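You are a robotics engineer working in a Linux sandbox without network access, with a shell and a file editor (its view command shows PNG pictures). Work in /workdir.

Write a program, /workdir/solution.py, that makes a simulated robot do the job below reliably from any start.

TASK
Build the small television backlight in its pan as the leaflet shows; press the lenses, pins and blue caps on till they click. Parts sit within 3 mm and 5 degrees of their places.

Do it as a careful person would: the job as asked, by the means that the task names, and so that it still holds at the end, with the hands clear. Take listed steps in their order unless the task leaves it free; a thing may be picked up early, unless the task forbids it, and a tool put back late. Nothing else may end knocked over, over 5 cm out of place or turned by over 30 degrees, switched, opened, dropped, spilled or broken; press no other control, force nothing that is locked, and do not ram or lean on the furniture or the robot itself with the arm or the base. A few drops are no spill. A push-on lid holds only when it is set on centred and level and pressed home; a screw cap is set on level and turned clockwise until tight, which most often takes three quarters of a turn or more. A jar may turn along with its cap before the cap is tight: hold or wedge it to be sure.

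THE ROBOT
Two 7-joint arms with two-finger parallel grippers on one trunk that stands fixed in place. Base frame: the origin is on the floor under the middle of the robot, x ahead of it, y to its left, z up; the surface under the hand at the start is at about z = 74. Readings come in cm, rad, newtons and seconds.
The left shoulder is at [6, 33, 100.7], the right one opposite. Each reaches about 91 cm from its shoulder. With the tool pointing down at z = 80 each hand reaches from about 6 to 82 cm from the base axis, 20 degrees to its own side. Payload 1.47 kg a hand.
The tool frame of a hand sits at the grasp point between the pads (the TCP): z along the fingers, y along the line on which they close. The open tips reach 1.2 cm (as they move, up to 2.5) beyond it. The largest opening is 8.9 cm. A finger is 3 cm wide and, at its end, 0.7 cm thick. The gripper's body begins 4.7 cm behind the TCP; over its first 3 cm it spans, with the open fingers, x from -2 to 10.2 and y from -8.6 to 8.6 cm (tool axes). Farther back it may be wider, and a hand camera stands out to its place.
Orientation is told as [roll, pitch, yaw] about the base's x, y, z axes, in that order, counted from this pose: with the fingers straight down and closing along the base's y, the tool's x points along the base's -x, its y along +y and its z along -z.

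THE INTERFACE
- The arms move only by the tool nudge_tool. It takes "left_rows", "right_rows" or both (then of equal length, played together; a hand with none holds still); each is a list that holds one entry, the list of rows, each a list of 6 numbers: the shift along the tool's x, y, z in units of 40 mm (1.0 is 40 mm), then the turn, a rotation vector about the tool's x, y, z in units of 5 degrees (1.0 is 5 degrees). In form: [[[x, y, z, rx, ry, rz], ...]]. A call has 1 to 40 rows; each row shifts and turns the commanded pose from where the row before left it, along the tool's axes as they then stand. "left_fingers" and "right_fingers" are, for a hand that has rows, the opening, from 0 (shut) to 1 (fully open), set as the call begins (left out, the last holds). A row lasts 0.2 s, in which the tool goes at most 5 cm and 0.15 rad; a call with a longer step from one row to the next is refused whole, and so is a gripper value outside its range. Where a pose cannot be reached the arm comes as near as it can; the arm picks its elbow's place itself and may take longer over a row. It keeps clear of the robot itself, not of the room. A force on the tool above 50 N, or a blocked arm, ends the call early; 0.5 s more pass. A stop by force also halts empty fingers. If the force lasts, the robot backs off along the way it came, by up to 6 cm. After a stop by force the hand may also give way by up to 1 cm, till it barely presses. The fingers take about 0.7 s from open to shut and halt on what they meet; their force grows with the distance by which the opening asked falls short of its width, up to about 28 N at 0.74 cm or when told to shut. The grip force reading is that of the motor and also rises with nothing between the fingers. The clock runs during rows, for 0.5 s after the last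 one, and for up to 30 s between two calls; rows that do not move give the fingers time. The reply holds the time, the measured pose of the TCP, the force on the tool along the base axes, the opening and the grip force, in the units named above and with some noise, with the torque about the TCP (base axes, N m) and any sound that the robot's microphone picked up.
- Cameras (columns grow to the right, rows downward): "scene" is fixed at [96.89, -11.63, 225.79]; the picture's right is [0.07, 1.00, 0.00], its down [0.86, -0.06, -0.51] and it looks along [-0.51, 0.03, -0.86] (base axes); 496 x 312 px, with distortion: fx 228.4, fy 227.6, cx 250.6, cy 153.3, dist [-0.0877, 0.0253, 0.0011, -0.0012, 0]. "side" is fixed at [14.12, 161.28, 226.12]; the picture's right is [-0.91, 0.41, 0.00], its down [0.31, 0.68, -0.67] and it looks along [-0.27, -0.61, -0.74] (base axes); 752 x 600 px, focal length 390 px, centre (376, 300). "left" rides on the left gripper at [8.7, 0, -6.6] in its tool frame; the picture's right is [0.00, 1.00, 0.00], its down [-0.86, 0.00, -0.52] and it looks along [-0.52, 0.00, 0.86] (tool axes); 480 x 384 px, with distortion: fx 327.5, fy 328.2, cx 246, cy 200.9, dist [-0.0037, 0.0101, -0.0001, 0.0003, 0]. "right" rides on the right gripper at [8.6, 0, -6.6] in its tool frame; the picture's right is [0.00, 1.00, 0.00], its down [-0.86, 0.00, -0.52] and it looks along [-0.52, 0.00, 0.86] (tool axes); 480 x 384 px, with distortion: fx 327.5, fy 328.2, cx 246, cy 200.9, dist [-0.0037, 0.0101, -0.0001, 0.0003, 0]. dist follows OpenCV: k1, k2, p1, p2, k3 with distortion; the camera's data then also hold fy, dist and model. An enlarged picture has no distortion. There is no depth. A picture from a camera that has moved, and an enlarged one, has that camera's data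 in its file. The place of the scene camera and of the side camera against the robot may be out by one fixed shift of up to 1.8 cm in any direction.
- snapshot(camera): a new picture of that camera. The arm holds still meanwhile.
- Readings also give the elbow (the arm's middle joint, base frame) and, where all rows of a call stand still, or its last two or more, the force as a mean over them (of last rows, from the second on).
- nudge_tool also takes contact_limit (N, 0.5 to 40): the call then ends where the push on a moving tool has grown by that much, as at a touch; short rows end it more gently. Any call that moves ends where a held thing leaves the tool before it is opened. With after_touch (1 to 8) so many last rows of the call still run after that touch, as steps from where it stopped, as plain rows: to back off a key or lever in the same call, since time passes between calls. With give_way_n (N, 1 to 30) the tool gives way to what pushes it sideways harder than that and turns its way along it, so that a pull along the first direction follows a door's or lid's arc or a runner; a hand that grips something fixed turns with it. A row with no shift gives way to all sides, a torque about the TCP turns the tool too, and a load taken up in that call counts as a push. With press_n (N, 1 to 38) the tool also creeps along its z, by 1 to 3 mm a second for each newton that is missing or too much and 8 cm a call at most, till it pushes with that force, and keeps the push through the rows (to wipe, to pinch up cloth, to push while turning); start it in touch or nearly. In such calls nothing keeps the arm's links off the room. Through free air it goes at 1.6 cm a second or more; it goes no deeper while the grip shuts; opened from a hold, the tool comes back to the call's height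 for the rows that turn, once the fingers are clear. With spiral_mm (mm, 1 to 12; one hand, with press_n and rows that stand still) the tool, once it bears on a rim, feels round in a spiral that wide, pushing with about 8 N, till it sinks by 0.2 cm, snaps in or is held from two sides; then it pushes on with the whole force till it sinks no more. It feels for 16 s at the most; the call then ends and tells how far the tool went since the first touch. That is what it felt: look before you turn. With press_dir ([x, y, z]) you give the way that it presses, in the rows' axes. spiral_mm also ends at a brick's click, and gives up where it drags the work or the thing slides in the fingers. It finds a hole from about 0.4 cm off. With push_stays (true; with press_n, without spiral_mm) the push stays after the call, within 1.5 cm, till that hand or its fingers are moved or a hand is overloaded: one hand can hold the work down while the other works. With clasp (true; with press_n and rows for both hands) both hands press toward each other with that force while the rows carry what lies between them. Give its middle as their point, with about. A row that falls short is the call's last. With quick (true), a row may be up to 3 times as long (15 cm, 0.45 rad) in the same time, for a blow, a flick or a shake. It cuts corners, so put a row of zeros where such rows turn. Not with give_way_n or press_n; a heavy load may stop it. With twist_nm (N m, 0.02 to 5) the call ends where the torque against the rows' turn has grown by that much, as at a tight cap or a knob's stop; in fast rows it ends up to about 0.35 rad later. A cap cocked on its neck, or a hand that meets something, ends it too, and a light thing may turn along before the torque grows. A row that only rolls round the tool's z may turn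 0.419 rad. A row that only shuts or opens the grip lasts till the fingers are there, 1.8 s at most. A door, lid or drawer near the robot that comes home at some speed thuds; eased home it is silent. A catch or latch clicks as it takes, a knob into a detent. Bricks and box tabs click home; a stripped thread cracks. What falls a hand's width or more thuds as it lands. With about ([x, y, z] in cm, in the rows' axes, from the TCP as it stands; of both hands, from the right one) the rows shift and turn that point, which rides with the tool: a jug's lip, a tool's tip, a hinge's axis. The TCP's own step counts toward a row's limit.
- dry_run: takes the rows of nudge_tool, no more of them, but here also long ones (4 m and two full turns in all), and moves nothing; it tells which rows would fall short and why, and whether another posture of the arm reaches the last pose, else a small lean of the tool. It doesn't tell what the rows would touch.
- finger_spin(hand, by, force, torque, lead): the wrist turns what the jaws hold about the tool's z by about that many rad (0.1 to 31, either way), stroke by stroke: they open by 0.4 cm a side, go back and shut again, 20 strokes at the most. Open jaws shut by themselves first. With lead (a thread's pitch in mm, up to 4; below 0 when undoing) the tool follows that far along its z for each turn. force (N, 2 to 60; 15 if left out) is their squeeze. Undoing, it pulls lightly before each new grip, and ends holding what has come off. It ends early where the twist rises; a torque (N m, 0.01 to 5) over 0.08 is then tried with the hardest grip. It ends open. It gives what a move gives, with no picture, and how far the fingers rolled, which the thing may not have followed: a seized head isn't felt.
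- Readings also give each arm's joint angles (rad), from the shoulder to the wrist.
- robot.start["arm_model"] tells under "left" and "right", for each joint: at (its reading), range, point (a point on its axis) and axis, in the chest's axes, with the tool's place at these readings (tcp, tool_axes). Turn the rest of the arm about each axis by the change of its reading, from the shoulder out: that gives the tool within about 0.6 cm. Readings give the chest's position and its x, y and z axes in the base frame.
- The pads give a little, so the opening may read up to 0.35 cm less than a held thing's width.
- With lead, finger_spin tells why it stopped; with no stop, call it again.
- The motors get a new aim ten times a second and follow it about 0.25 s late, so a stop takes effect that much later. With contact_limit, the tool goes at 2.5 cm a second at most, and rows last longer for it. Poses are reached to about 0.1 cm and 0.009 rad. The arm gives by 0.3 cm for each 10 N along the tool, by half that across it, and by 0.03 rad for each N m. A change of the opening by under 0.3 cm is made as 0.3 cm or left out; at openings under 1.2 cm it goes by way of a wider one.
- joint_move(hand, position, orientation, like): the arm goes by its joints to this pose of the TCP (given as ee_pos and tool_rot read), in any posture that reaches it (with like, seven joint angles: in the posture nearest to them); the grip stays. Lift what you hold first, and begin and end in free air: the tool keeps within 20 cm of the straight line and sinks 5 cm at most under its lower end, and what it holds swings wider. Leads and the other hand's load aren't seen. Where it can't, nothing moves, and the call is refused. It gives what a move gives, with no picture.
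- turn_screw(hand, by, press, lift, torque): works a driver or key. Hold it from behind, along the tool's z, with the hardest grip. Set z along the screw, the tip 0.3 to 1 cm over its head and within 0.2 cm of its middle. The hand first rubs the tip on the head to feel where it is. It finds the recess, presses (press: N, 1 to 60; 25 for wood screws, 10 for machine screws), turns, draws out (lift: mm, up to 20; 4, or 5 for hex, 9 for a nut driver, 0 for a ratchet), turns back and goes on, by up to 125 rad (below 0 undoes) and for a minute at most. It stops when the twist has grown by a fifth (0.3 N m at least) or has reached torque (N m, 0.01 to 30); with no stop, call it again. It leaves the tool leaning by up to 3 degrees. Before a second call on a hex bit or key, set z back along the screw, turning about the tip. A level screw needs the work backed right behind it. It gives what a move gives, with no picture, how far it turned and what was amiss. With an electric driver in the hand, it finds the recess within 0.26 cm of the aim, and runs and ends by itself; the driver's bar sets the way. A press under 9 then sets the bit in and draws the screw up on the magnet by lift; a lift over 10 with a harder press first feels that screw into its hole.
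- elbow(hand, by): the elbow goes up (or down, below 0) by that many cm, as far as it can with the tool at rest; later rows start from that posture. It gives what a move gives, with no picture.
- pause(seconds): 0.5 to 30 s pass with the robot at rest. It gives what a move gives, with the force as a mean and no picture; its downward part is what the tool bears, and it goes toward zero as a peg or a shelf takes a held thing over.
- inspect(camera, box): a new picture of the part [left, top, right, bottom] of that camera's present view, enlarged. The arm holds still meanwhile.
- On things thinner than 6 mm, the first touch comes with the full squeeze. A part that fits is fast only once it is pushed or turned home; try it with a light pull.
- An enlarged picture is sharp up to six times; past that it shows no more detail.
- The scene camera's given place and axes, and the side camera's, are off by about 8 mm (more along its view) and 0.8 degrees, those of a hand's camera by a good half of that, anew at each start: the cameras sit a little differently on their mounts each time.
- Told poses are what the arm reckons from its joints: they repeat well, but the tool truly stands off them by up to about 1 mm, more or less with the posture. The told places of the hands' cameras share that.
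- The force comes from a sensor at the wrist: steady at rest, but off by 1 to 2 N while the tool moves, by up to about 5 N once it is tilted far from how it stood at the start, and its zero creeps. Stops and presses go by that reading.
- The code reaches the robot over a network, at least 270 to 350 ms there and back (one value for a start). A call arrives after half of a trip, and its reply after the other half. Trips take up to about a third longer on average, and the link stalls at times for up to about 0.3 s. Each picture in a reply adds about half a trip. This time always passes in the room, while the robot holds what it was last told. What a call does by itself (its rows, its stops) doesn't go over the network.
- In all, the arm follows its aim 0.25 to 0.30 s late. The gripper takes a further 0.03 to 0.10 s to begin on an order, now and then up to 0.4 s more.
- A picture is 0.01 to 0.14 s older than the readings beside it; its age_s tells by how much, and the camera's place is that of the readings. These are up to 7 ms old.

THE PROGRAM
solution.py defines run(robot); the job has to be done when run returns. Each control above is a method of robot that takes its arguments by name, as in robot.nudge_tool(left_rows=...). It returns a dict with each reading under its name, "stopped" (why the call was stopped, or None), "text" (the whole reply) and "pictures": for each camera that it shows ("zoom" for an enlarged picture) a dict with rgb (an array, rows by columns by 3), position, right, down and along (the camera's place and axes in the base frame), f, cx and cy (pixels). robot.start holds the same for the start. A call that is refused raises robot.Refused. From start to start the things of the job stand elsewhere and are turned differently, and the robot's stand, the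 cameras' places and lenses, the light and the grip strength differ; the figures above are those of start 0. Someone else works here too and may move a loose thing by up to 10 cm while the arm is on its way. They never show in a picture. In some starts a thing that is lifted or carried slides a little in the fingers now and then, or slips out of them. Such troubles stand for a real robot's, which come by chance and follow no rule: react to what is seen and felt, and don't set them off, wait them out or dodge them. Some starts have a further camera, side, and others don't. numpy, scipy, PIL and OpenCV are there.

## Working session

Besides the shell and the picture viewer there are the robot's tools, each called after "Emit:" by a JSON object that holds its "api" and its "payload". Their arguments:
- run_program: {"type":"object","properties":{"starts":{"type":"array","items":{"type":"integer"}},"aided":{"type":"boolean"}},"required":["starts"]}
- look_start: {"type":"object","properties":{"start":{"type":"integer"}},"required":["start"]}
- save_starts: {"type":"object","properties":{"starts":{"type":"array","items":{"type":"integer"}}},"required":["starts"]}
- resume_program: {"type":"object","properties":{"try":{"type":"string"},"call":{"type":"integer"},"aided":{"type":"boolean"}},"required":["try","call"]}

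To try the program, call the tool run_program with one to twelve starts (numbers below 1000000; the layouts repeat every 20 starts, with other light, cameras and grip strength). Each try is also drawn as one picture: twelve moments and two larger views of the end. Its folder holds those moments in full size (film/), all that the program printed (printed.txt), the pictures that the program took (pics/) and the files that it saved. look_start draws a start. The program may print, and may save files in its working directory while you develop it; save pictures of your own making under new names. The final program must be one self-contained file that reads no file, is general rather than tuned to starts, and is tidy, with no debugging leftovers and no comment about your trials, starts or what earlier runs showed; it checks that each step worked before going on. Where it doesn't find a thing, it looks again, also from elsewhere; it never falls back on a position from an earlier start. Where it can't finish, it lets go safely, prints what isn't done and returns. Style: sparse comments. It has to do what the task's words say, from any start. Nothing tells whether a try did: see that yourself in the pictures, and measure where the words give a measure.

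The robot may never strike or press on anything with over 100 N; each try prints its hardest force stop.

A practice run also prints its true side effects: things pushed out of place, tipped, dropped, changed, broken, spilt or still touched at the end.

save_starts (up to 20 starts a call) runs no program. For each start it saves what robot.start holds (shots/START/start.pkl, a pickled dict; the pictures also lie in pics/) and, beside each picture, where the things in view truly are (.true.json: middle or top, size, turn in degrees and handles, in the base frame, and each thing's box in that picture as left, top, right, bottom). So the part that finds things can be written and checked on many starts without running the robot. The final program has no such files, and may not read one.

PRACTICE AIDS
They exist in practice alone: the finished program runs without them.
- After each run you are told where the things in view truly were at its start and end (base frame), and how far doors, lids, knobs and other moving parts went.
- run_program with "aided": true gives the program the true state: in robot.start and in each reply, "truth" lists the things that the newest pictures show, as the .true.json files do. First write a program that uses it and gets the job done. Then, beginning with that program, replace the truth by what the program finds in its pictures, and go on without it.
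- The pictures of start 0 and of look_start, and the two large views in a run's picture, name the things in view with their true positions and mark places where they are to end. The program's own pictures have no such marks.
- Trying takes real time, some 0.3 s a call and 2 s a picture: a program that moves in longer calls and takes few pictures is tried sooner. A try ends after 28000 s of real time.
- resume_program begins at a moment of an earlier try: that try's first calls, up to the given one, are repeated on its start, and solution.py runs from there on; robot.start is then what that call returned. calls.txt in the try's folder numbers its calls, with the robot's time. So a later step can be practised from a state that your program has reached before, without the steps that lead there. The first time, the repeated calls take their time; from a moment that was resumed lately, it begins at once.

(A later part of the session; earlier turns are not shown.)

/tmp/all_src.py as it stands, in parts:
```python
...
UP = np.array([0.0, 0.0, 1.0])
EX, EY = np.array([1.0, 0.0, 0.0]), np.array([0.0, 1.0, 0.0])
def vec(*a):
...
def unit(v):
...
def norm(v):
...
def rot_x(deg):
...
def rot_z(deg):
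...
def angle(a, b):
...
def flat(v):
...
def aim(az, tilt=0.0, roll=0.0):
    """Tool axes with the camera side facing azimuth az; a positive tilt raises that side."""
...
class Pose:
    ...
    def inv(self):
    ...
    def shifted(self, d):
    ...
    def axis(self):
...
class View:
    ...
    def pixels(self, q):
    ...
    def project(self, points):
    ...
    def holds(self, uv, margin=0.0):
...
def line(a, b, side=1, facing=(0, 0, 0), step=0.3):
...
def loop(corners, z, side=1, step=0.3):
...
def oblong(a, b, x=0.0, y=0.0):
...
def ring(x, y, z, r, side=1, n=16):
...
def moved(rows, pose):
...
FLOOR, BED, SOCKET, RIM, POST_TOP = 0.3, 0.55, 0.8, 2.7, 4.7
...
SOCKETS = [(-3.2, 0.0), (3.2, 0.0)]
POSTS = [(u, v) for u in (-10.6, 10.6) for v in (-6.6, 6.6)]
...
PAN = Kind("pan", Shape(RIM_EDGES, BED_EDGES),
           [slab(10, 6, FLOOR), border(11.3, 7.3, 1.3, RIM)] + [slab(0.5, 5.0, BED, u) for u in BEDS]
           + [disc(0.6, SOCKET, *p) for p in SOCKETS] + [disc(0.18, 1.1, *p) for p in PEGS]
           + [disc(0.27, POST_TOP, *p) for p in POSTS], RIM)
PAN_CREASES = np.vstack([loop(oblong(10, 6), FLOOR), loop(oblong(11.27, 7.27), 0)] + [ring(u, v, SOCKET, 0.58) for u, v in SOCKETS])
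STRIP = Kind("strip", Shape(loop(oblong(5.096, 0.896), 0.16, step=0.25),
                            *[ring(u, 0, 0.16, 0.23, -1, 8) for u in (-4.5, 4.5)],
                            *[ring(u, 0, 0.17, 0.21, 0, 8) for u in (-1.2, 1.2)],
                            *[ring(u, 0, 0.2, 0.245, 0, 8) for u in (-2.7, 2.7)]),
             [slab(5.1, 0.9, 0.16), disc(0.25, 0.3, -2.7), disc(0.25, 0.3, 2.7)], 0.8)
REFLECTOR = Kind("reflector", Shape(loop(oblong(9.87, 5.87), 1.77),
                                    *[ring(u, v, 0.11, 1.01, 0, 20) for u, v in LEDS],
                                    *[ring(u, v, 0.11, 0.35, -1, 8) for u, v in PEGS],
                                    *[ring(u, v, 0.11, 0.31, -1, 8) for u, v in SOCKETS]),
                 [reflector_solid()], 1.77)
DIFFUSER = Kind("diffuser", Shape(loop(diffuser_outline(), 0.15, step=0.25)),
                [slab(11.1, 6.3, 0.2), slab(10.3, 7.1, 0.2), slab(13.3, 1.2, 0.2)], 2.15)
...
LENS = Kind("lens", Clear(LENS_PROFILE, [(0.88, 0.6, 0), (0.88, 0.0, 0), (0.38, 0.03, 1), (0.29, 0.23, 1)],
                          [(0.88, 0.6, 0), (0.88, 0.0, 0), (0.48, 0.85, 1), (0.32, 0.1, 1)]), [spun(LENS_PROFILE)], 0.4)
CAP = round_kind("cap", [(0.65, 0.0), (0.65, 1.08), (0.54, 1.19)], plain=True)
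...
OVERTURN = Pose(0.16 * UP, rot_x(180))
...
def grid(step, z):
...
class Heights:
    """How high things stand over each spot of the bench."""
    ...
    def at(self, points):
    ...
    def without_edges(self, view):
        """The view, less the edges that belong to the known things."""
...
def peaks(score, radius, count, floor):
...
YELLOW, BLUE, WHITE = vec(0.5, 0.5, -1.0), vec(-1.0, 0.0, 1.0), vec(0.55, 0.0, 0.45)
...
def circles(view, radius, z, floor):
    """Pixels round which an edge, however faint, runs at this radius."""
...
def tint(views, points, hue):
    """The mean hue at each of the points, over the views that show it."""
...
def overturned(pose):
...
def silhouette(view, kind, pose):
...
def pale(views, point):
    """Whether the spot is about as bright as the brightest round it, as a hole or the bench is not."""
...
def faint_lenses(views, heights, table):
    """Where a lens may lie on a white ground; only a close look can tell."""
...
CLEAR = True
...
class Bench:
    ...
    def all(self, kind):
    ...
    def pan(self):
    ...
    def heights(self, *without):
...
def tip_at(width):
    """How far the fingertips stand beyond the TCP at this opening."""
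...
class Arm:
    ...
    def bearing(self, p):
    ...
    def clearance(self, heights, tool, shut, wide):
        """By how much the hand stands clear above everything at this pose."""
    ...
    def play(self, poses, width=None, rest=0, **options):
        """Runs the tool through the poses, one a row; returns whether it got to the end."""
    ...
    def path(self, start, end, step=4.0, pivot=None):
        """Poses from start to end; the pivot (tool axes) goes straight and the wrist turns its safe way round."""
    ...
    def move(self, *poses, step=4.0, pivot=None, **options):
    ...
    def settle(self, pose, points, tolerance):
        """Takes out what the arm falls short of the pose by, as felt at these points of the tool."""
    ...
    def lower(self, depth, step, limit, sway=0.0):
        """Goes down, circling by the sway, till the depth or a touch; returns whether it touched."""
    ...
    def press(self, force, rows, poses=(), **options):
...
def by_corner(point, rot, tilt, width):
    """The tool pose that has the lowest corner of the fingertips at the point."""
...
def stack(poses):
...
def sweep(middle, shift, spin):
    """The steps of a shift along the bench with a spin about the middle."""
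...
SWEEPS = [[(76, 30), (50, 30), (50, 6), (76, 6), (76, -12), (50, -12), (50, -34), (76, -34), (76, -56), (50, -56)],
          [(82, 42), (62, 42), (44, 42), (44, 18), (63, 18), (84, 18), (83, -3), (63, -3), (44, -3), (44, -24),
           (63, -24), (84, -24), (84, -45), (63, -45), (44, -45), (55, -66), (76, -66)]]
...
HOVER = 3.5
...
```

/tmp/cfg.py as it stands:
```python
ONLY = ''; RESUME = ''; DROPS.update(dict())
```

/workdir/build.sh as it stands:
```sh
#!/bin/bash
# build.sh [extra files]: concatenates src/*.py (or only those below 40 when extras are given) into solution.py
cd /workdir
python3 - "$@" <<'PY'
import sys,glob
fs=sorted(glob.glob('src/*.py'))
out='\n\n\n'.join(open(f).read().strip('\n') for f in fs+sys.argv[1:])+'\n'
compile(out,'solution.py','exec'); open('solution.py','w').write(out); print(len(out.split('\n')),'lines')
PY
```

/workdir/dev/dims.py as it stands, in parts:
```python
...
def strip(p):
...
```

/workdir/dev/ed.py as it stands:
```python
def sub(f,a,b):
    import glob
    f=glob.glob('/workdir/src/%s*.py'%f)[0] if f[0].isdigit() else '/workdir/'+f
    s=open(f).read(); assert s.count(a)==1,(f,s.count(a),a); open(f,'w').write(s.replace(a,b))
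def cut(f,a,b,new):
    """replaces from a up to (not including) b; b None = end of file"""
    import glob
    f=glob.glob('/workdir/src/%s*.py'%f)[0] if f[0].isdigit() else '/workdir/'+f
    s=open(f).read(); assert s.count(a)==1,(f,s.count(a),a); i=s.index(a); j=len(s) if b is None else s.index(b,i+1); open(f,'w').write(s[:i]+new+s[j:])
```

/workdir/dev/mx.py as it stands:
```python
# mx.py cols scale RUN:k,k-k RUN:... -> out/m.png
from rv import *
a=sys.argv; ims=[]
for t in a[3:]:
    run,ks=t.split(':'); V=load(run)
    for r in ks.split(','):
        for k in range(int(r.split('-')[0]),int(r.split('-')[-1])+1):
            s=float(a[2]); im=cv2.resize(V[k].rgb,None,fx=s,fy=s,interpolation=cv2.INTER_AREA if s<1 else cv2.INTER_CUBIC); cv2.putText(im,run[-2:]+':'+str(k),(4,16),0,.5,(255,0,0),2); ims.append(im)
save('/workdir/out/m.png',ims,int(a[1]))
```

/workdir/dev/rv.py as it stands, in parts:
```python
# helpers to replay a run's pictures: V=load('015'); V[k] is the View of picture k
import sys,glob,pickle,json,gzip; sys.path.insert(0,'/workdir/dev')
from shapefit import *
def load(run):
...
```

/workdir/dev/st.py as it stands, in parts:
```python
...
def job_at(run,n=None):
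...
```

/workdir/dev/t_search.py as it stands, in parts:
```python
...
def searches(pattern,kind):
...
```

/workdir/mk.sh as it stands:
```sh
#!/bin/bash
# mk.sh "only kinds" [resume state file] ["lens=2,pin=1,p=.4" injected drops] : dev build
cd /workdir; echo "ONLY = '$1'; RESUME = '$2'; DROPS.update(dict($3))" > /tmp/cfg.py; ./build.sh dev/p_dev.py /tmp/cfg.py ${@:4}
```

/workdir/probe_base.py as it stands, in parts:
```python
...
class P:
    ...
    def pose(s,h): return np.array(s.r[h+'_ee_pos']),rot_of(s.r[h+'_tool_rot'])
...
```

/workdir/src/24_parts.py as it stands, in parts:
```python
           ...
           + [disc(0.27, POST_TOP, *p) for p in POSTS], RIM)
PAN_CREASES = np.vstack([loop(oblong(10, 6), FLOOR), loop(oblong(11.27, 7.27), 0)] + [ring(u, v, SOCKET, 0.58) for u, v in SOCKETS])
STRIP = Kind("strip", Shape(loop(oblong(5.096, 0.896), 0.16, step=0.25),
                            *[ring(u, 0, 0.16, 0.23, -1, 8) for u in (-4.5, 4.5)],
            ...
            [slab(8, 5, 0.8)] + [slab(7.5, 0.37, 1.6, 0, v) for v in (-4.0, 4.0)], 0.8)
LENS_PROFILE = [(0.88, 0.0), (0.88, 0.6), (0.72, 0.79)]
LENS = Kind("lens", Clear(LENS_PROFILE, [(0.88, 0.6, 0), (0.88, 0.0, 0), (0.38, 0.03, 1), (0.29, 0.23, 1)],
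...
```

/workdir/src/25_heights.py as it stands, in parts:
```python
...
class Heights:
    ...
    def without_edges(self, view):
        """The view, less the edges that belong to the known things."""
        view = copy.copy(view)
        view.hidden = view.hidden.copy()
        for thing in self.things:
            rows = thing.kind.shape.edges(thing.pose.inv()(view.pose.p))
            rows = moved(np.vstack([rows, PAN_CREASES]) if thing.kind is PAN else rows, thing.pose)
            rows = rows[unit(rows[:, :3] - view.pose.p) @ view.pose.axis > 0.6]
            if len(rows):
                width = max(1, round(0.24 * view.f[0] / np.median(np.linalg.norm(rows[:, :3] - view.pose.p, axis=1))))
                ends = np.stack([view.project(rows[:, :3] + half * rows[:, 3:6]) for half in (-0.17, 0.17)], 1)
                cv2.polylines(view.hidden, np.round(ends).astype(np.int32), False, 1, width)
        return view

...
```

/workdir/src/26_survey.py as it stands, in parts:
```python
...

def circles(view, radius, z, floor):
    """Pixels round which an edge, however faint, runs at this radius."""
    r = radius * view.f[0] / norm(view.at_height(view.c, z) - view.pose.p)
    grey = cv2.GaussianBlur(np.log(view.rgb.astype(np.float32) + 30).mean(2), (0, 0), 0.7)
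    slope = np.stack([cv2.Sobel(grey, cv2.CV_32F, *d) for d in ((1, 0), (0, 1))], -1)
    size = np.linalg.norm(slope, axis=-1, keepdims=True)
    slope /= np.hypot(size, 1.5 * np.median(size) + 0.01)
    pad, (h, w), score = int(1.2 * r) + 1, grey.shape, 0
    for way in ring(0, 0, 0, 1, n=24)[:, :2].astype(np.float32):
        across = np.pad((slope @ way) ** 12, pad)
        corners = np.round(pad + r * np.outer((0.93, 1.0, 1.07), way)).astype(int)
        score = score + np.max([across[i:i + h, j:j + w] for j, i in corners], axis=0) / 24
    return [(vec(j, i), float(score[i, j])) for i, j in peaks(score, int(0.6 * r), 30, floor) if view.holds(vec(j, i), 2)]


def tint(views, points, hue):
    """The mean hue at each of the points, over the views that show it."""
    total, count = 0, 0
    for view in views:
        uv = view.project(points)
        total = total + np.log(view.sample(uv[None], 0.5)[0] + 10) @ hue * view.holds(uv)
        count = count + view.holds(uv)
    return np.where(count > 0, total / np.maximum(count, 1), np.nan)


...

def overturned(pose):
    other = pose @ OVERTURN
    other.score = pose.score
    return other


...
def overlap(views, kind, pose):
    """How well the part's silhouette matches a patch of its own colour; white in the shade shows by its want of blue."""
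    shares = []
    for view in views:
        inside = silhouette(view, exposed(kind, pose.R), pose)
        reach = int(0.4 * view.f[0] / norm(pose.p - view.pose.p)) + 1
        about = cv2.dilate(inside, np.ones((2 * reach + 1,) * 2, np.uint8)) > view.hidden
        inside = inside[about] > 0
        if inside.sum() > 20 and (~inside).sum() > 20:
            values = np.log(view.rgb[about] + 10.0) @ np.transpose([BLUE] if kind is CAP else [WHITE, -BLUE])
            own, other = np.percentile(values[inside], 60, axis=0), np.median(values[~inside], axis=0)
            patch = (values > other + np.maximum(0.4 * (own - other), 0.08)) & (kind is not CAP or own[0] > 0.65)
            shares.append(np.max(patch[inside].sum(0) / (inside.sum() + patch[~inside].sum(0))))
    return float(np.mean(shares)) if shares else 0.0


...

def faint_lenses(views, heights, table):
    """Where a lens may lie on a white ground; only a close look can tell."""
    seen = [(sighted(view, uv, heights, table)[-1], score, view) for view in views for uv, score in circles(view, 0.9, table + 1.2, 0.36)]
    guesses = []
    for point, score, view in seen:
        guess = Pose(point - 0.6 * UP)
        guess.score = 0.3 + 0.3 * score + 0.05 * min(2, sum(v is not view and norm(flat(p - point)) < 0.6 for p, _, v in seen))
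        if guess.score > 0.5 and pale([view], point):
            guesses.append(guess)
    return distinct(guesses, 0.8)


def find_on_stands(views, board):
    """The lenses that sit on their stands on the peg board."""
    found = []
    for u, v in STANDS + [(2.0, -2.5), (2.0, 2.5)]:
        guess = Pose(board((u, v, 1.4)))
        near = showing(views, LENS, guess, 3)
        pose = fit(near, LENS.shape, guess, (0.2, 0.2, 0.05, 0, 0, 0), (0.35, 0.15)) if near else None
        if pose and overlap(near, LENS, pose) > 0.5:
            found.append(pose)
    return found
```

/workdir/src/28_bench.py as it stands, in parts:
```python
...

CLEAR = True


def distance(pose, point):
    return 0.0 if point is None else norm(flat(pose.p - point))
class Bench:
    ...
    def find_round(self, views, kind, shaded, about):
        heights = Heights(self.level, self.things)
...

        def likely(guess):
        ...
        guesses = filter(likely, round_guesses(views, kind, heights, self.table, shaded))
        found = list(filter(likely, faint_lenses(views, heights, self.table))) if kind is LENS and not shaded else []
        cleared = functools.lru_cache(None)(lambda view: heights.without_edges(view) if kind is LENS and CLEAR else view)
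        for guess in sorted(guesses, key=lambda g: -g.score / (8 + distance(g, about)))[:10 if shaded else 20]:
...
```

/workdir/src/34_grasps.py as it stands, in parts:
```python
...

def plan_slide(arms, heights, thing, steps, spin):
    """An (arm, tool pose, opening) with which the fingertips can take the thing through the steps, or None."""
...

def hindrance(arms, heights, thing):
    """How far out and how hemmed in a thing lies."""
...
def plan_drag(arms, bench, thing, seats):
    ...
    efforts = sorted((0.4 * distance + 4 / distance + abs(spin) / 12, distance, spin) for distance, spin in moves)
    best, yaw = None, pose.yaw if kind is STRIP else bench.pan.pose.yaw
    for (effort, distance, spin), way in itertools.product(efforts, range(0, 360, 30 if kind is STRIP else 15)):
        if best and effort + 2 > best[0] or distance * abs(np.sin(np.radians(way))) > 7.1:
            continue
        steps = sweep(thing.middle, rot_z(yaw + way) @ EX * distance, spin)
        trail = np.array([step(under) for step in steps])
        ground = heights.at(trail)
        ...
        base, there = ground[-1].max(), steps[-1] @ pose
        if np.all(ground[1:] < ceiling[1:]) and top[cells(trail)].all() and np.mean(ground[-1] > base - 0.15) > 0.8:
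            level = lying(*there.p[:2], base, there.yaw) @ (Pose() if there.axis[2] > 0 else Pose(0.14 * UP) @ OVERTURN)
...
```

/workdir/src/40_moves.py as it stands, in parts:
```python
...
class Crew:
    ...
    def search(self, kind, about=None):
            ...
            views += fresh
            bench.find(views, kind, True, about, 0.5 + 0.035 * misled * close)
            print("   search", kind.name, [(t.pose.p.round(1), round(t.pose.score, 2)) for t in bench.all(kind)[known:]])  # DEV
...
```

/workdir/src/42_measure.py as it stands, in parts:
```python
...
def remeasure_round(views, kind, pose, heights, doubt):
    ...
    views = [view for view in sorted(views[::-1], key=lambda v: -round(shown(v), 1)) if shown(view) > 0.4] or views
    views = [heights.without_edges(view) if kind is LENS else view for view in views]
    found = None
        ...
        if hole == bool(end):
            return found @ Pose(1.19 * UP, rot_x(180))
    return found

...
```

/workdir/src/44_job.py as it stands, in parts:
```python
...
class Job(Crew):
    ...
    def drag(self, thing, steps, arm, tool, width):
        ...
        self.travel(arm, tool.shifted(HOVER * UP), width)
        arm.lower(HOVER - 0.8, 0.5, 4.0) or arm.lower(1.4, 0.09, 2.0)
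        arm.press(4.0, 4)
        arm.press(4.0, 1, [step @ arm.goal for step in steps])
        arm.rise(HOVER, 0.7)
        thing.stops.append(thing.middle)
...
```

View /workdir/out/m.png

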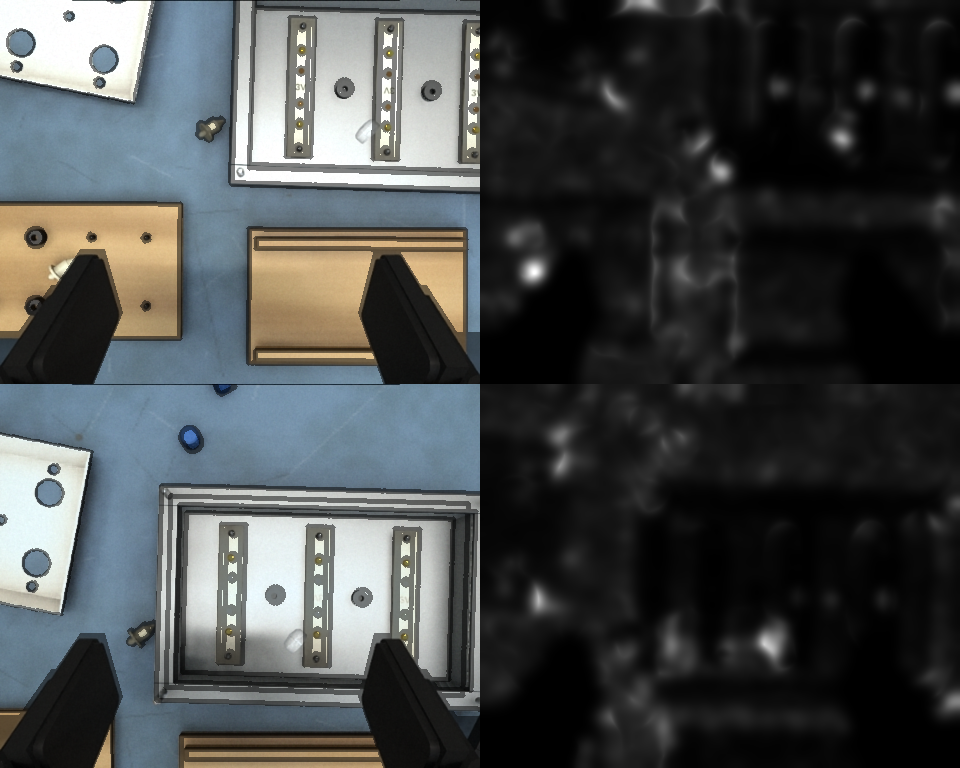

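```bash
cd /workdir && cat > /tmp/e4.py <<'EOF'
import sys; sys.path.insert(0,'/workdir/dev')
from ed import *
cut('26','def circles(view','def tint(','''def clutter(view, radius):
    """How much edges, however faint, run all ways within this many pixels."""
    grey = cv2.GaussianBlur(np.log(view.rgb.astype(np.float32) + 30).mean(2), (0, 0), 0.7)
    x, y = [cv2.Sobel(grey, cv2.CV_32F, *d) for d in ((1, 0), (0, 1))]
    size = np.hypot(x, y)
    weight = (cv2.dilate(view.hidden, np.ones((3, 3), np.uint8)) == 0) / (size ** 2 + (3 * np.median(size) + 0.01) ** 2)
    xx, xy, yy = [cv2.GaussianBlur(a * weight, (0, 0), 0.55 * radius) for a in (x * x, x * y, y * y)]
    return ((xx + yy) / 2 - np.hypot((xx - yy) / 2, xy)).astype(np.float32)


''')
cut('26','def faint_lenses(','def find_on_stands','''def faint_spots(views, heights, table):
    """Where edges on a white part belong to nothing that is known; only a close look can tell what lies there."""
    points = grid(0.2, 0.0)
    points[..., 2] = heights.at(points) + 0.5
    white = Heights(np.full_like(heights.z, table), [t for t in heights.things if t.kind in (PAN, REFLECTOR, DIFFUSER)])
    total = count = 0
    for view in views:
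        uv = view.project(points)
        field = clutter(heights.without_edges(view), 0.9 * view.f[0] / (view.pose.p[2] - table))
        seen = view.holds(uv, 6) & (unit(points - view.pose.p) @ view.pose.axis > 0.6)
        total = total + seen * cv2.remap(field, np.clip(uv, 0, 2000).astype(np.float32), None, cv2.INTER_LINEAR)
        count = count + seen
    score = total / (count + 0.5) * (white.at(points) > table)
    guesses = []
    for k in peaks(score, 5, 12, 0.04):
        guess = Pose(points[k] - 0.5 * UP)
        guess.score = float(score[k])
        guesses += [guess] if pale(views, points[k]) else []
    return guesses


''')
EOF
python3 /tmp/e4.py; cd dev; cat > t_s2.py <<'EOF'
from t_search import *
for kind in ('lens','pin'):
  for s in searches('02[2-9]*',kind):
    J=job_at(s['run'],s['c']); b=J.bench; V=load(s['run'])
    inside=not (np.abs(b.pan.pose.inv()(s['t'][0])[:2])>(11.5,7.5)).any()
    if s['last'] is not None: b.things.pop(s['last'])
    H=Heights(b.level,b.things); t0=time.time()
    P=faint_spots([V[k] for k in s['ks']],H,74.0)
    P=[p for p in P if all(norm(flat(p.p-t.middle))>.9 for t in b.things if t.kind.round)]
    print(kind,s['run'],s['ks'][0],s['t'][1],inside,['%.3f%s'%(p.score,'*%.1f'%norm(flat(p.p-s['t'][0])) if norm(flat(p.p-s['t'][0]))<2.3 else str(b.pan.pose.inv()(p.p).round().astype(int)) if p.score>.07 else '') for p in P[:4]],'%.1fs'%(time.time()-t0))
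EOF
OMP_NUM_THREADS=1 python3 t_s2.py
```

```text
lens 025_start80 44 180 False ['0.085[11  7  3]', '0.079[-11   6   3]', '0.071[24  1  0]', '0.065'] 0.3s
lens 025_start80 55 180 False ['0.128[23 -9  0]', '0.125[21  1  0]', '0.075[11 -6  3]', '0.071[11  7  3]'] 0.3s
lens 025_start80 61 180 False ['0.091[23 -9  0]', '0.087[11 -6  3]', '0.084[11  7  3]', '0.072[-10   7   3]'] 0.3s
lens 025_start84 61 180 False ['0.127[19 -7  0]', '0.111[19  2  0]', '0.064', '0.064'] 0.3s
lens 025_start84 67 180 False ['0.136[36 -8  0]', '0.132[19  2  0]', '0.125[36  2  0]', '0.125[19 -7  0]'] 0.3s
lens 025_start84 83 180 False ['0.113[19 -7  0]', '0.094[10 -6  3]', '0.087[10  6  3]', '0.063'] 0.3s
lens 025_start87 53 180 False ['0.110[ 37 -11   2]', '0.099[ 28 -12   0]', '0.075[4 1 0]', '0.069'] 0.3s
lens 025_start87 80 180 False ['0.106[11 -6  3]', '0.092[ 28 -11   0]', '0.061', '0.058'] 0.3s
lens 025_start88 72 90 True ['0.156[16  0  0]', '0.147*0.7', '0.140[ 14 -10   0]', '0.111[-10  -6   3]'] 0.3s
lens 025_start88 80 180 True ['0.140*0.1', '0.126[-10  -6   3]', '0.123[ 14 -10   0]', '0.119[16  0  0]'] 0.3s
lens 025_start90 48 180 True ['0.076[11 -7  3]', '0.075*0.3', '0.075[-10   7   3]', '0.045'] 0.3s
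lens 025_start92 38 180 False ['0.081[7 0 1]', '0.078[11  7  3]', '0.078[28 -6  2]', '0.071[1 0 1]'] 0.3s
lens 027_start63 88 0 False ['0.191[17  8  0]', '0.187[34  5  0]', '0.181[16 -2  0]', '0.176[32 -4  0]'] 0.3s
lens 027_start63 99 30 False ['0.183[34  5  0]', '0.180[16 -2  0]', '0.172[17  8  0]', '0.159[33 -4  0]'] 0.3s
lens 027_start65 46 77 True ['0.129[22 -4  0]', '0.127[20  5  0]', '0.116*0.3', '0.114[-10  -6   3]'] 0.3s
lens 027_start65 57 0 False ['0.090[22 -5  0]', '0.084[11  7  5]', '0.068', '0.065'] 0.3s
lens 027_start65 63 0 False ['0.104[22 -4  0]', '0.102[20  5  0]', '0.099[11  7  3]', '0.089[-3  1  0]'] 0.3s
lens 027_start65 69 0 False ['0.110[19  5  0]', '0.098[10  7  3]', '0.096[22 -4  0]', '0.074[-3  0  0]'] 0.3s
lens 027_start65 131 180 True ['0.168[ 2 -2  0]', '0.159*1.2', '0.123[15 -7  0]', '0.121[ 2 -4  0]'] 0.3s
lens 027_start67 56 90 False ['0.103[ 28 -11   0]', '0.072[11 -6  3]', '0.061', '0.059'] 0.3s
lens 027_start67 80 180 False ['0.179[ 38 -12   0]', '0.106[11  7  5]', '0.084[ 28 -17   1]', '0.074[4 0 0]'] 0.3s
lens 027_start71 50 0 True ['0.198*0.4', '0.117[10 -6  3]', '0.115[ 23 -14   0]', '0.112[-10  -6   3]'] 0.3s
lens 027_start73 53 170 True ['0.097*0.5', '0.082[-10  -7   3]', '0.082[26 -8  1]', '0.080[11 -6  3]'] 0.3s
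lens 027_start78 81 145 True ['0.101*0.6', '0.093[16  4  0]', '0.083[-10  -6   3]', '0.071[10 -6  3]'] 0.3s
lens 027_start78 97 0 False ['0.121[26  3  0]', '0.109[16  4  0]', '0.077[16 -1  1]', '0.077[11  6  3]'] 0.3s
lens 027_start82 41 180 True ['0.092[-10   7   3]', '0.069', '0.064', '0.051*0.4'] 0.3s
lens 027_start83 94 0 True ['0.128*0.4', '0.084[10 -7  3]', '0.083[17  7  0]', '0.073[-10  -7   3]'] 0.3s
lens 027_start83 100 0 True ['0.166[17  7  0]', '0.142*0.4', '0.140[15 -2  0]', '0.086[-11   6   3]'] 0.3s
lens 027_start89 94 90 True ['0.141*0.6', '0.120[19  1  1]', '0.097[-10   7   5]', '0.094[18 -9  0]'] 0.3s
lens 027_start89 159 160 True ['0.144[-16  -2   2]', '0.097*0.6', '0.076[-10   7   3]', '0.072[0 0 1]'] 0.3s
pin 027_start67 119 106 False ['0.130[9 5 1]', '0.106[10  6  3]', '0.091[ 9 -5  1]'] 0.3s
pin 027_start96 76 39 False ['0.128[8 5 1]', '0.116[-9  5  1]', '0.102[ 9 -2  1]', '0.092[-11   6   3]'] 0.3s
```

```bash
cd /workdir && cat > /tmp/e5.py <<'EOF'
import sys; sys.path.insert(0,'/workdir/dev')
from ed import *
cut('24','PAN_CREASES =','STRIP = Kind','')
sub('24','''LENS_PROFILE = [''','''CORNERS = [(u, v) for u in (-1, 1) for v in (-1, 1)]
CREASES = {PAN: [loop(oblong(10, 6), FLOOR), loop(oblong(11.27, 7.27), 0)]
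           + [ring(u, v, z, 0.58) for u, v in SOCKETS for z in (FLOOR, SOCKET)]
           + [ring(u, v, z, 0.24, n=6) for u, v in POSTS for z in np.arange(RIM, POST_TOP + 0.1, 0.25)]
           + [line((10 * u, 6 * v, FLOOR), (10 * u, 6 * v, RIM)) for u, v in CORNERS],
           REFLECTOR: [loop(oblong(8.94, 4.94), 0.1), loop(oblong(9.05, 5.05), 0.0)]
           + [line((8.94 * u, 4.94 * v, 0.1), (9.87 * u, 5.87 * v, 1.78)) for u, v in CORNERS]}
LENS_PROFILE = [''')
sub('25','rows = moved(np.vstack([rows, PAN_CREASES]) if thing.kind is PAN else rows, thing.pose)','rows = moved(np.vstack([rows, *CREASES.get(thing.kind, ())]), thing.pose)')
EOF
python3 /tmp/e5.py; cd dev; OMP_NUM_THREADS=1 python3 t_s2.py | cut -c1-150
```

```text
lens 025_start80 44 180 False ['0.075[20  2  2]', '0.060', '0.053', '0.052'] 0.2s
lens 025_start80 55 180 False ['0.061', '0.057', '0.055', '0.055'] 0.3s
lens 025_start80 61 180 False ['0.056', '0.054', '0.053', '0.049'] 0.3s
lens 025_start84 61 180 False ['0.062', '0.056', '0.054', '0.047'] 0.3s
lens 025_start84 67 180 False ['0.049', '0.048', '0.043'] 0.3s
lens 025_start84 83 180 False ['0.063', '0.055', '0.048', '0.046'] 0.3s
lens 025_start87 53 180 False ['0.065', '0.064', '0.057', '0.051'] 0.3s
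lens 025_start87 80 180 False ['0.061', '0.058', '0.052*1.4', '0.048'] 0.3s
lens 025_start88 72 90 True ['0.147*0.7', '0.068', '0.064', '0.058'] 0.2s
lens 025_start88 80 180 True ['0.140*0.1', '0.069', '0.059', '0.058'] 0.2s
lens 025_start90 48 180 True ['0.075*0.3', '0.045', '0.041'] 0.2s
lens 025_start92 38 180 False ['0.081[7 0 1]', '0.071[1 0 1]', '0.052', '0.050'] 0.2s
lens 027_start63 88 0 False ['0.129*0.7', '0.058', '0.053', '0.052'] 0.3s
lens 027_start63 99 30 False ['0.102*0.4', '0.055', '0.047', '0.045'] 0.3s
lens 027_start65 46 77 True ['0.116*0.3', '0.072[21 -5  1]', '0.053', '0.051'] 0.2s
lens 027_start65 57 0 False ['0.066', '0.065', '0.062', '0.048'] 0.3s
lens 027_start65 63 0 False ['0.050', '0.044', '0.042'] 0.3s
lens 027_start65 69 0 False ['0.059', '0.049', '0.047', '0.044'] 0.3s
lens 027_start65 131 180 True ['0.167[ 2 -2  0]', '0.159*1.2', '0.121[ 2 -4  0]', '0.099[2 2 0]'] 0.3s
lens 027_start67 56 90 False ['0.061', '0.059', '0.058', '0.054'] 0.3s
lens 027_start67 80 180 False ['0.089[ 38 -12   0]', '0.065', '0.057', '0.045'] 0.3s
lens 027_start71 50 0 True ['0.198*0.4', '0.079[-6  0  1]', '0.067', '0.062'] 0.3s
lens 027_start73 53 170 True ['0.095*0.7', '0.060', '0.055', '0.051'] 0.3s
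lens 027_start78 81 145 True ['0.100*0.6', '0.053', '0.050', '0.049'] 0.3s
lens 027_start78 97 0 False ['0.068', '0.046', '0.042'] 0.3s
lens 027_start82 41 180 True ['0.051*0.4', '0.049', '0.047', '0.046'] 0.3s
lens 027_start83 94 0 True ['0.128*0.4', '0.065', '0.057', '0.057'] 0.3s
lens 027_start83 100 0 True ['0.142*0.4', '0.059', '0.054', '0.052'] 0.3s
lens 027_start89 94 90 True ['0.141*0.6', '0.047', '0.044'] 0.3s
lens 027_start89 159 160 True ['0.144[-16  -2   2]', '0.097*0.6', '0.072[0 0 1]', '0.053'] 0.3s
pin 027_start67 119 106 False ['0.042'] 0.3s
pin 027_start96 76 39 False ['0.073[ 8 -2  1]'] 0.3s
```

```bash
cd /workdir && cat > /tmp/e6.py <<'EOF'
import sys; sys.path.insert(0,'/workdir/dev')
from ed import *
sub('26','guess.score = float(score[k])','guess.score = 0.42 + 1.2 * min(float(score[k]), 0.16)')
sub('28','list(filter(likely, faint_lenses(views, heights, self.table))) if kind is LENS and not shaded else []','list(filter(likely, faint_spots(views, heights, self.table))) if kind is not CAP and not shaded else []')
sub('28','heights.without_edges(view) if kind is LENS and CLEAR else view','heights.without_edges(view) if kind is LENS else view')
sub('28','CLEAR = True\n\n\n','')
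sub('40','0.5 + 0.035 * misled * close)','0.46 if sweep is SWEEPS[-1] else 0.5 + 0.035 * misled * close)')
# wedge push for round parts
cut('34','def plan_slide(','def hindrance','''def strip_touches(arms, thing, spin):
    """The (arm, tool pose, opening) with which the fingertips may bear on a strip."""
    pose, width = thing.pose, 7.6 if spin else 0.0
    points = [pose((u, 0, 0.16 * (pose.axis[2] > 0))) for u in ((0,) if spin else (0, -1.2, 1.2, -4, 4))]
    turns = (-90, 90) if spin else (0, -20, 20, -40, 40, -60, 60, -80, 80, -100, 100)
    for point, tilt, turned, arm in itertools.product(points, (20, 12, 32, -12, 39, 46, 5, 55, 64), turns, arms):
        yield arm, by_corner(point, aim(turned + (pose.yaw if spin else arm.bearing(pose.p)), tilt), tilt, width), width


def wedges(arms, heights, thing):
    """The (arm, tool pose, opening) with which the slanted ends of the shut fingers hook a round part, the surest first."""
    points, found = thing.pose(thing.kind.underside), []
    slants = itertools.product((0, 10, 20, 32, 45, 58, -10, -20, -30), (0, -10, 10, -20, 20, -32, 32))
    for (tilt, roll), turned, arm in itertools.product(list(slants)[1:], range(-120, 121, 15), arms):
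        rot = aim(arm.bearing(thing.middle) + turned, tilt, roll)
        touch, slope = points[np.argmin(points @ rot[:, 2])], angle(rot[:, 2], -UP)
        for depth in (0.45, 0.22, 0.1):
            tool = Pose(touch - rot @ vec(np.sign(tilt) * (depth - 1.5), np.sign(roll) * (0.76 - depth) * np.sign(-rot[2, 1] * roll), tip_at(0)), rot)
            strain = arm.strain(*stack([tool]))[0]
            if strain > 2.5:
                break
            if arm.clearance(heights, tool, 0.0, 0.0) > 0.05:
                found.append((strain + 0.5 / depth + 30 / min(slope, 30), arm, tool))
                break
    return [(arm, tool, 0.0) for _, arm, tool in sorted(found, key=lambda f: f[0])]


def plan_slide(touches, heights, steps):
    """The first of the touches with which the hand can follow the steps, or None."""
    for arm, tool, width in touches:
        way = [tool] + [step @ tool for step in steps[::-3]]
        if arm.strain(*stack(way)).max() < 2.5 and all(arm.clearance(heights, p, width, width) > 0.05 for p in way):
            return arm, tool, width
    return None


''')
sub('34','''        steps = sweep(thing.middle, rot_z(yaw + way) @ EX * distance, spin)
''','''        ahead = rot_z(yaw + way) @ EX
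        steps = sweep(thing.middle, ahead * distance, spin)
        touches = [h for h in hooks if angle(flat(h[1].axis), ahead) < 24] if kind.round else strip_touches(arms, thing, spin)
''')
sub('34','''        if np.all(ground[1:] < ceiling[1:])''','''        if touches and np.all(ground[1:] < ceiling[1:])''')
sub('34','plan_slide(arms, heights, thing, steps, spin)','plan_slide(touches, heights, steps)')
sub('34','''    best, yaw = None, pose.yaw if kind is STRIP else bench.pan.pose.yaw
''','''    best, yaw = None, pose.yaw if kind is STRIP else bench.pan.pose.yaw
    hooks = wedges(arms, heights, thing) if kind.round else None
''')
sub('44','''        arm.lower(HOVER - 0.8, 0.5, 4.0) or arm.lower(1.4, 0.09, 2.0)
        arm.press(4.0, 4)
        arm.press(4.0, 1, [step @ arm.goal for step in steps])
''','''        if not arm.lower(HOVER - 0.8, 0.5, 4.0):
            arm.settle(tool.shifted(0.8 * UP), vec(0, 0, 2.5)[None], 0.08)
            arm.lower(*((1.05, 0.06, 1.5) if thing.kind.round else (1.4, 0.09, 2.0)))
        print("      on it", arm.at.p - tool.p, arm.force)  # DEV
        if thing.kind.round:
            arm.play([arm.goal.shifted(0.08 * arm.down)])
            arm.move(steps[-1] @ arm.goal, step=0.15, contact_limit=12.0)
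        else:
            arm.press(4.0, 4)
            arm.press(4.0, 1, [step @ arm.goal for step in steps])
''')
EOF
python3 /tmp/e6.py; cd dev; python3 - <<'EOF'
from st import *
for r in (10,-10): print(r, aim(0,0,r)[:,1].round(2), aim(0,0,r)[:,2].round(2), aim(0,20,r)[:,1].round(2))
EOF
```

```text
10 [ 0.   -0.98 -0.17] [ 0.    0.17 -0.98] [ 0.06 -0.98 -0.16]
-10 [ 0.   -0.98  0.17] [ 0.   -0.17 -0.98] [-0.06 -0.98  0.16]
```

```bash
cd /workdir && python3 - <<'EOF'
import sys; sys.path.insert(0,'/workdir/dev')
from ed import *
sub('34','''            tool = Pose(touch - rot @ vec(np.sign(tilt) * (depth - 1.5), np.sign(roll) * (0.76 - depth) * np.sign(-rot[2, 1] * roll), tip_at(0)), rot)
''','''            tool = Pose(touch - rot @ vec(np.sign(tilt) * (depth - 1.5), np.sign(roll) * (0.76 - depth), tip_at(0)), rot)
''')
EOF
cd dev; (OMP_NUM_THREADS=1 timeout 500 python3 t_pan.py 180 1.3 drag > /tmp/a.txt 2>&1 &  OMP_NUM_THREADS=1 timeout 500 python3 t_pan.py 90 1.3 drag > /tmp/b.txt 2>&1; wait); cat /tmp/a.txt /tmp/b.txt
```

```text
 X . . . d d . .
 X . . . 4 4 . .
 X . . . 2 2 . .
 8 . . . . . . .
 d . . . . . . .
 d . . . . . . .
 d . . . 2 2 . .
 X . . . 2 2 . .
 X . . . 8 6 . .
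180 16 21 30.754101991653442 [ 74.808 -22.926  74.   ] 90.59708808843571
 . . . . ? ? . .
 ? . . . 3 4 . .
 ? . . . 2 1 . .
 d . . . 1 1 . .
 d . . . . . . .
 d 6 . . 1 0 . .
 . . . . 1 1 . .
 d . . . 2 2 . .
 d . . . d d . .
90 20 24 36.855414628982544 [ 74.808 -22.926  74.   ] 90.59708808843571
```

```bash
cd /workdir/dev; (OMP_NUM_THREADS=1 timeout 250 python3 t_round.py cap "02[5-9]*" 2>&1 | tail -14; OMP_NUM_THREADS=1 timeout 300 python3 t_round.py pin "02[5-9]*" 2>&1 | tail -14)
```

```text
neg 02796 [143, 144] d15.1 z78.5 t0 -> 90 [-5.  13.3 -3.8] 1.00 4s
neg 02796 [148, 149, 150] d20.0 z78.5 t0 -> 90 [-8.7 17.9 -2.4] 1.00 5s
neg 02796 [155, 156, 157] d16.9 z78.5 t0 -> 90 [-8.6 15.  -2.9] 1.00 5s
neg 02796 [163, 164] d16.8 z78.5 t0 -> 90 [-8.4 14.  -2.3] 1.00 3s
neg 02796 [175, 176] d23.9 z78.5 t0 -> 90 [-8.3 22.2 -2.4] 1.00 4s
neg 02767 [163, 164, 165] d12.8 z74.6 t0 -> 90 [12.5  3.   0.1] 0.79 1s
neg 02767 [163, 164] d12.8 z74.6 t0 -> 90 [12.5  3.   0.1] 0.78 2s
neg 02767 [158, 159] d5.4 z74.6 t0 -> 0 [4.7 2.4 0.8] 0.59 2s
neg 02767 [170, 171] d12.8 z74.6 t0 -> 0 [11.7  5.8  0.1] 0.59 2s
ok 02796 [133, 134] d0.3 z74.6 t0 -> 0 [0.1 0.  0.1] 0.55 2s
ok 02796 [138, 139] d0.2 z74.6 t0 -> 0 [0.1 0.  0. ] 0.54 2s
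ok 15 [0.54 0.59 0.81 1.   1.  ]
BAD 1 [0.66 0.66 0.66 0.66 0.66]
neg 16 [0.   0.   0.68 1.   1.  ]
ok 02778 [121, 122] d0.1 z74.5 t106 -> 106 [-0.1  0.1  0.1] 0.64 1s
ok 02796 [89, 90] d0.2 z75.3 t106 -> 106 [0.2 0.  0.2] 0.55 5s
ok 17 [0.55 0.72 0.84 0.87 0.87]
BAD 0 [0. 0. 0. 0. 0.]
neg 0 [0. 0. 0. 0. 0.]
```

```bash
cd /workdir && python3 - <<'EOF'
import sys; sys.path.insert(0,'/workdir/dev')
from ed import *
sub('42','''            return found @ Pose(1.19 * UP, rot_x(180))
''','''            return overturned(found, Pose(1.19 * UP, rot_x(180)))
''')
sub('26','''def overturned(pose):
    other = pose @ OVERTURN
''','''def overturned(pose, over=OVERTURN):
    other = pose @ over
''')
EOF
cd dev; OMP_NUM_THREADS=1 timeout 250 python3 t_round.py cap "02[5-9]*" 2>&1 | tail -14; python3 mx.py 6 0.4 027_start67:158,159,163,164,170,171 027_start96:133,134,138,139,143,144
```

```text
  return np.nanmedian(outer) - np.nanmean(inner) > 0.15, end
/tmp/all_src.py:1881: RuntimeWarning: Mean of empty slice
  return np.nanmedian(outer) - np.nanmean(inner) > 0.15, end
BAD 02796 [182, 183] d1.1 z78.5 t0 -> 94 [-0.1  0.  -0.2] 0.66 4s
neg 02767 [163, 164, 165] d12.8 z74.6 t0 -> 90 [12.5  3.   0.1] 0.79 0s
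neg 02767 [163, 164] d12.8 z74.6 t0 -> 90 [12.5  3.   0.1] 0.78 2s
neg 02767 [158, 159] d5.4 z74.6 t0 -> 0 [4.7 2.4 0.8] 0.59 2s
neg 02767 [170, 171] d12.8 z74.6 t0 -> 0 [11.7  5.8  0.1] 0.59 2s
neg 02767 [153, 154] d31.0 z74.6 t0 -> 0 [30.5 -5.8 -0.1] 0.55 2s
ok 02796 [138, 139] d0.2 z74.6 t0 -> 0 [0.1 0.  0. ] 0.54 2s
ok 02778 [184, 185] d0.5 z74.6 t0 -> 0 [-0.1  0.  -0.1] 0.51 2s
ok 15 [0.51 0.54 0.74 0.79 0.81]
BAD 1 [0.66 0.66 0.66 0.66 0.66]
neg 16 [0.   0.   0.   0.68 0.79]
```

View /workdir/out/m.png

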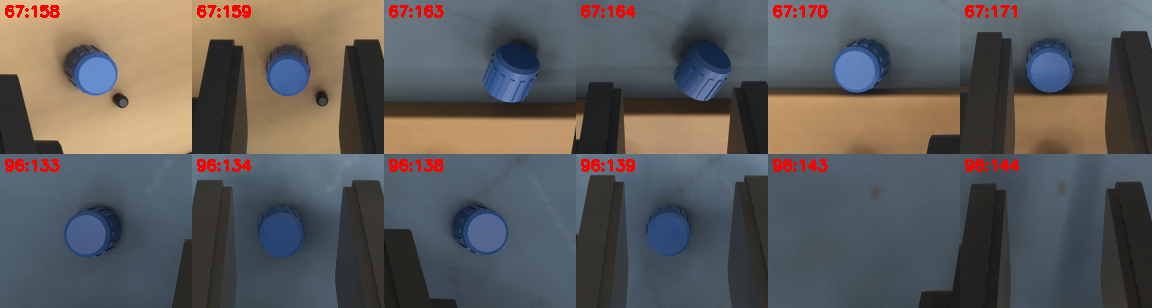

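```bash
cd /workdir/dev; cat > t_cap.py <<'EOF'
from t_round import *
out=[]
for d in sorted(glob.glob('/workdir/runs/02*')):
    try: M=pickle.load(open(d+'/measured.pkl','rb'))
    except Exception: continue
    V=None
    for name,ks,p0,found,t,others in M:
        if name!='cap' or found is None: continue
        V=V or load(d.split('/')[-1]); pose=Pose(*found); row=[]
        for k in ks:
            view=V[k]; inside=silhouette(view,CAP,pose); reach=int(.4*view.f[0]/norm(pose.p-view.pose.p))+1
            about=cv2.dilate(inside,np.ones((2*reach+1,)*2,np.uint8))>view.hidden; inside=inside[about]>0
            if inside.sum()<20 or (~inside).sum()<20: continue
            values=np.log(view.rgb[about]+10.)@np.transpose([BLUE,vec(0,-1,1),vec(.4,-1.4,1)])
            own,other=np.percentile(values[inside],60,axis=0),np.median(values[~inside],axis=0)
            patch=values>other+np.maximum(.4*(own-other),.08)
            row.append(np.r_[np.percentile(values[inside][:,0],(60,85)),np.percentile(values[inside][:,1],(60,85)),patch[inside].sum(0)/(inside.sum()+patch[~inside].sum(0))])
        out.append((d[-11:],ks[0],np.min(row,0)[:4],np.mean(row,0)[4:]))
out.sort(key=lambda o:o[2][1])
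for o in out[:32]: print(o[0],o[1],o[2].round(2),o[3].round(2))
print(len(out),np.percentile([o[3] for o in out[14:]],(0,10,50),axis=0))
EOF
OMP_NUM_THREADS=1 python3 t_cap.py
```

```text
027_start96 154 [-0.31 -0.11 -0.13 -0.04] [0.55 0.56 0.55]
027_start96 148 [-0.14 -0.1  -0.07 -0.04] [0.5  0.52 0.54]
027_start96 175 [-0.1  -0.09 -0.04 -0.03] [0.81 0.81 0.81]
027_start96 175 [-0.1  -0.09 -0.04 -0.03] [0.76 0.76 0.76]
027_start96 154 [-0.1  -0.08 -0.05 -0.04] [0.54 0.55 0.55]
027_start96 187 [-0.1  -0.08 -0.05 -0.03] [0.59 0.6  0.6 ]
027_start96 173 [-0.09 -0.08 -0.05 -0.03] [0.57 0.57 0.58]
027_start96 161 [-0.11 -0.07 -0.06 -0.03] [0.5  0.52 0.56]
027_start78 175 [0.66 0.69 0.38 0.4 ] [0.91 0.9  0.9 ]
027_start78 168 [0.68 0.75 0.38 0.4 ] [0.9 0.9 0.9]
027_start67 175 [0.65 0.76 0.36 0.41] [0.93 0.93 0.93]
027_start78 194 [0.71 0.77 0.39 0.42] [0.92 0.92 0.91]
027_start67 170 [0.62 0.78 0.34 0.42] [0.91 0.91 0.9 ]
027_start96 119 [0.66 0.78 0.39 0.43] [0.94 0.94 0.94]
027_start67 158 [0.64 0.79 0.35 0.43] [0.89 0.94 0.94]
027_start78 184 [0.56 0.8  0.3  0.41] [0.88 0.89 0.89]
027_start67 153 [0.61 0.81 0.34 0.42] [0.95 0.95 0.95]
027_start96 124 [0.68 0.83 0.39 0.44] [0.93 0.93 0.93]
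027_start96 133 [0.59 0.84 0.35 0.43] [0.93 0.93 0.93]
027_start96 138 [0.62 0.87 0.33 0.44] [0.95 0.95 0.95]
027_start78 181 [0.78 0.87 0.41 0.45] [0.95 0.95 0.94]
027_start96 130 [0.81 0.92 0.43 0.46] [0.95 0.95 0.95]
027_start96 130 [0.81 0.92 0.43 0.46] [0.9 0.9 0.9]
027_start78 168 [0.73 0.92 0.38 0.43] [0.9  0.9  0.89]
027_start78 189 [0.79 0.92 0.42 0.45] [0.95 0.95 0.94]
027_start67 163 [0.82 0.94 0.41 0.44] [0.92 0.94 0.94]
027_start67 163 [0.82 0.94 0.41 0.44] [0.91 0.94 0.94]
027_start78 175 [0.8  0.94 0.41 0.45] [0.96 0.96 0.95]
28 [[0.878 0.889 0.885]
 [0.891 0.899 0.894]
 [0.932 0.944 0.938]]
```

```bash
cd /workdir && python3 - <<'EOF'
import sys; sys.path.insert(0,'/workdir/dev')
from ed import *
sub('26','own[0] > 0.65','own[0] > 0.35')
sub('42','np.nanmedian(outer) - np.nanmean(inner) > 0.15','np.isfinite(inner + outer).any() and np.nanmedian(outer) - np.nanmean(inner) > 0.15')
EOF
./mk.sh "" && python3 -m pyflakes solution.py 2>/dev/null | head; cp -r src /tmp/src_031
```

```text
2572 lines
```

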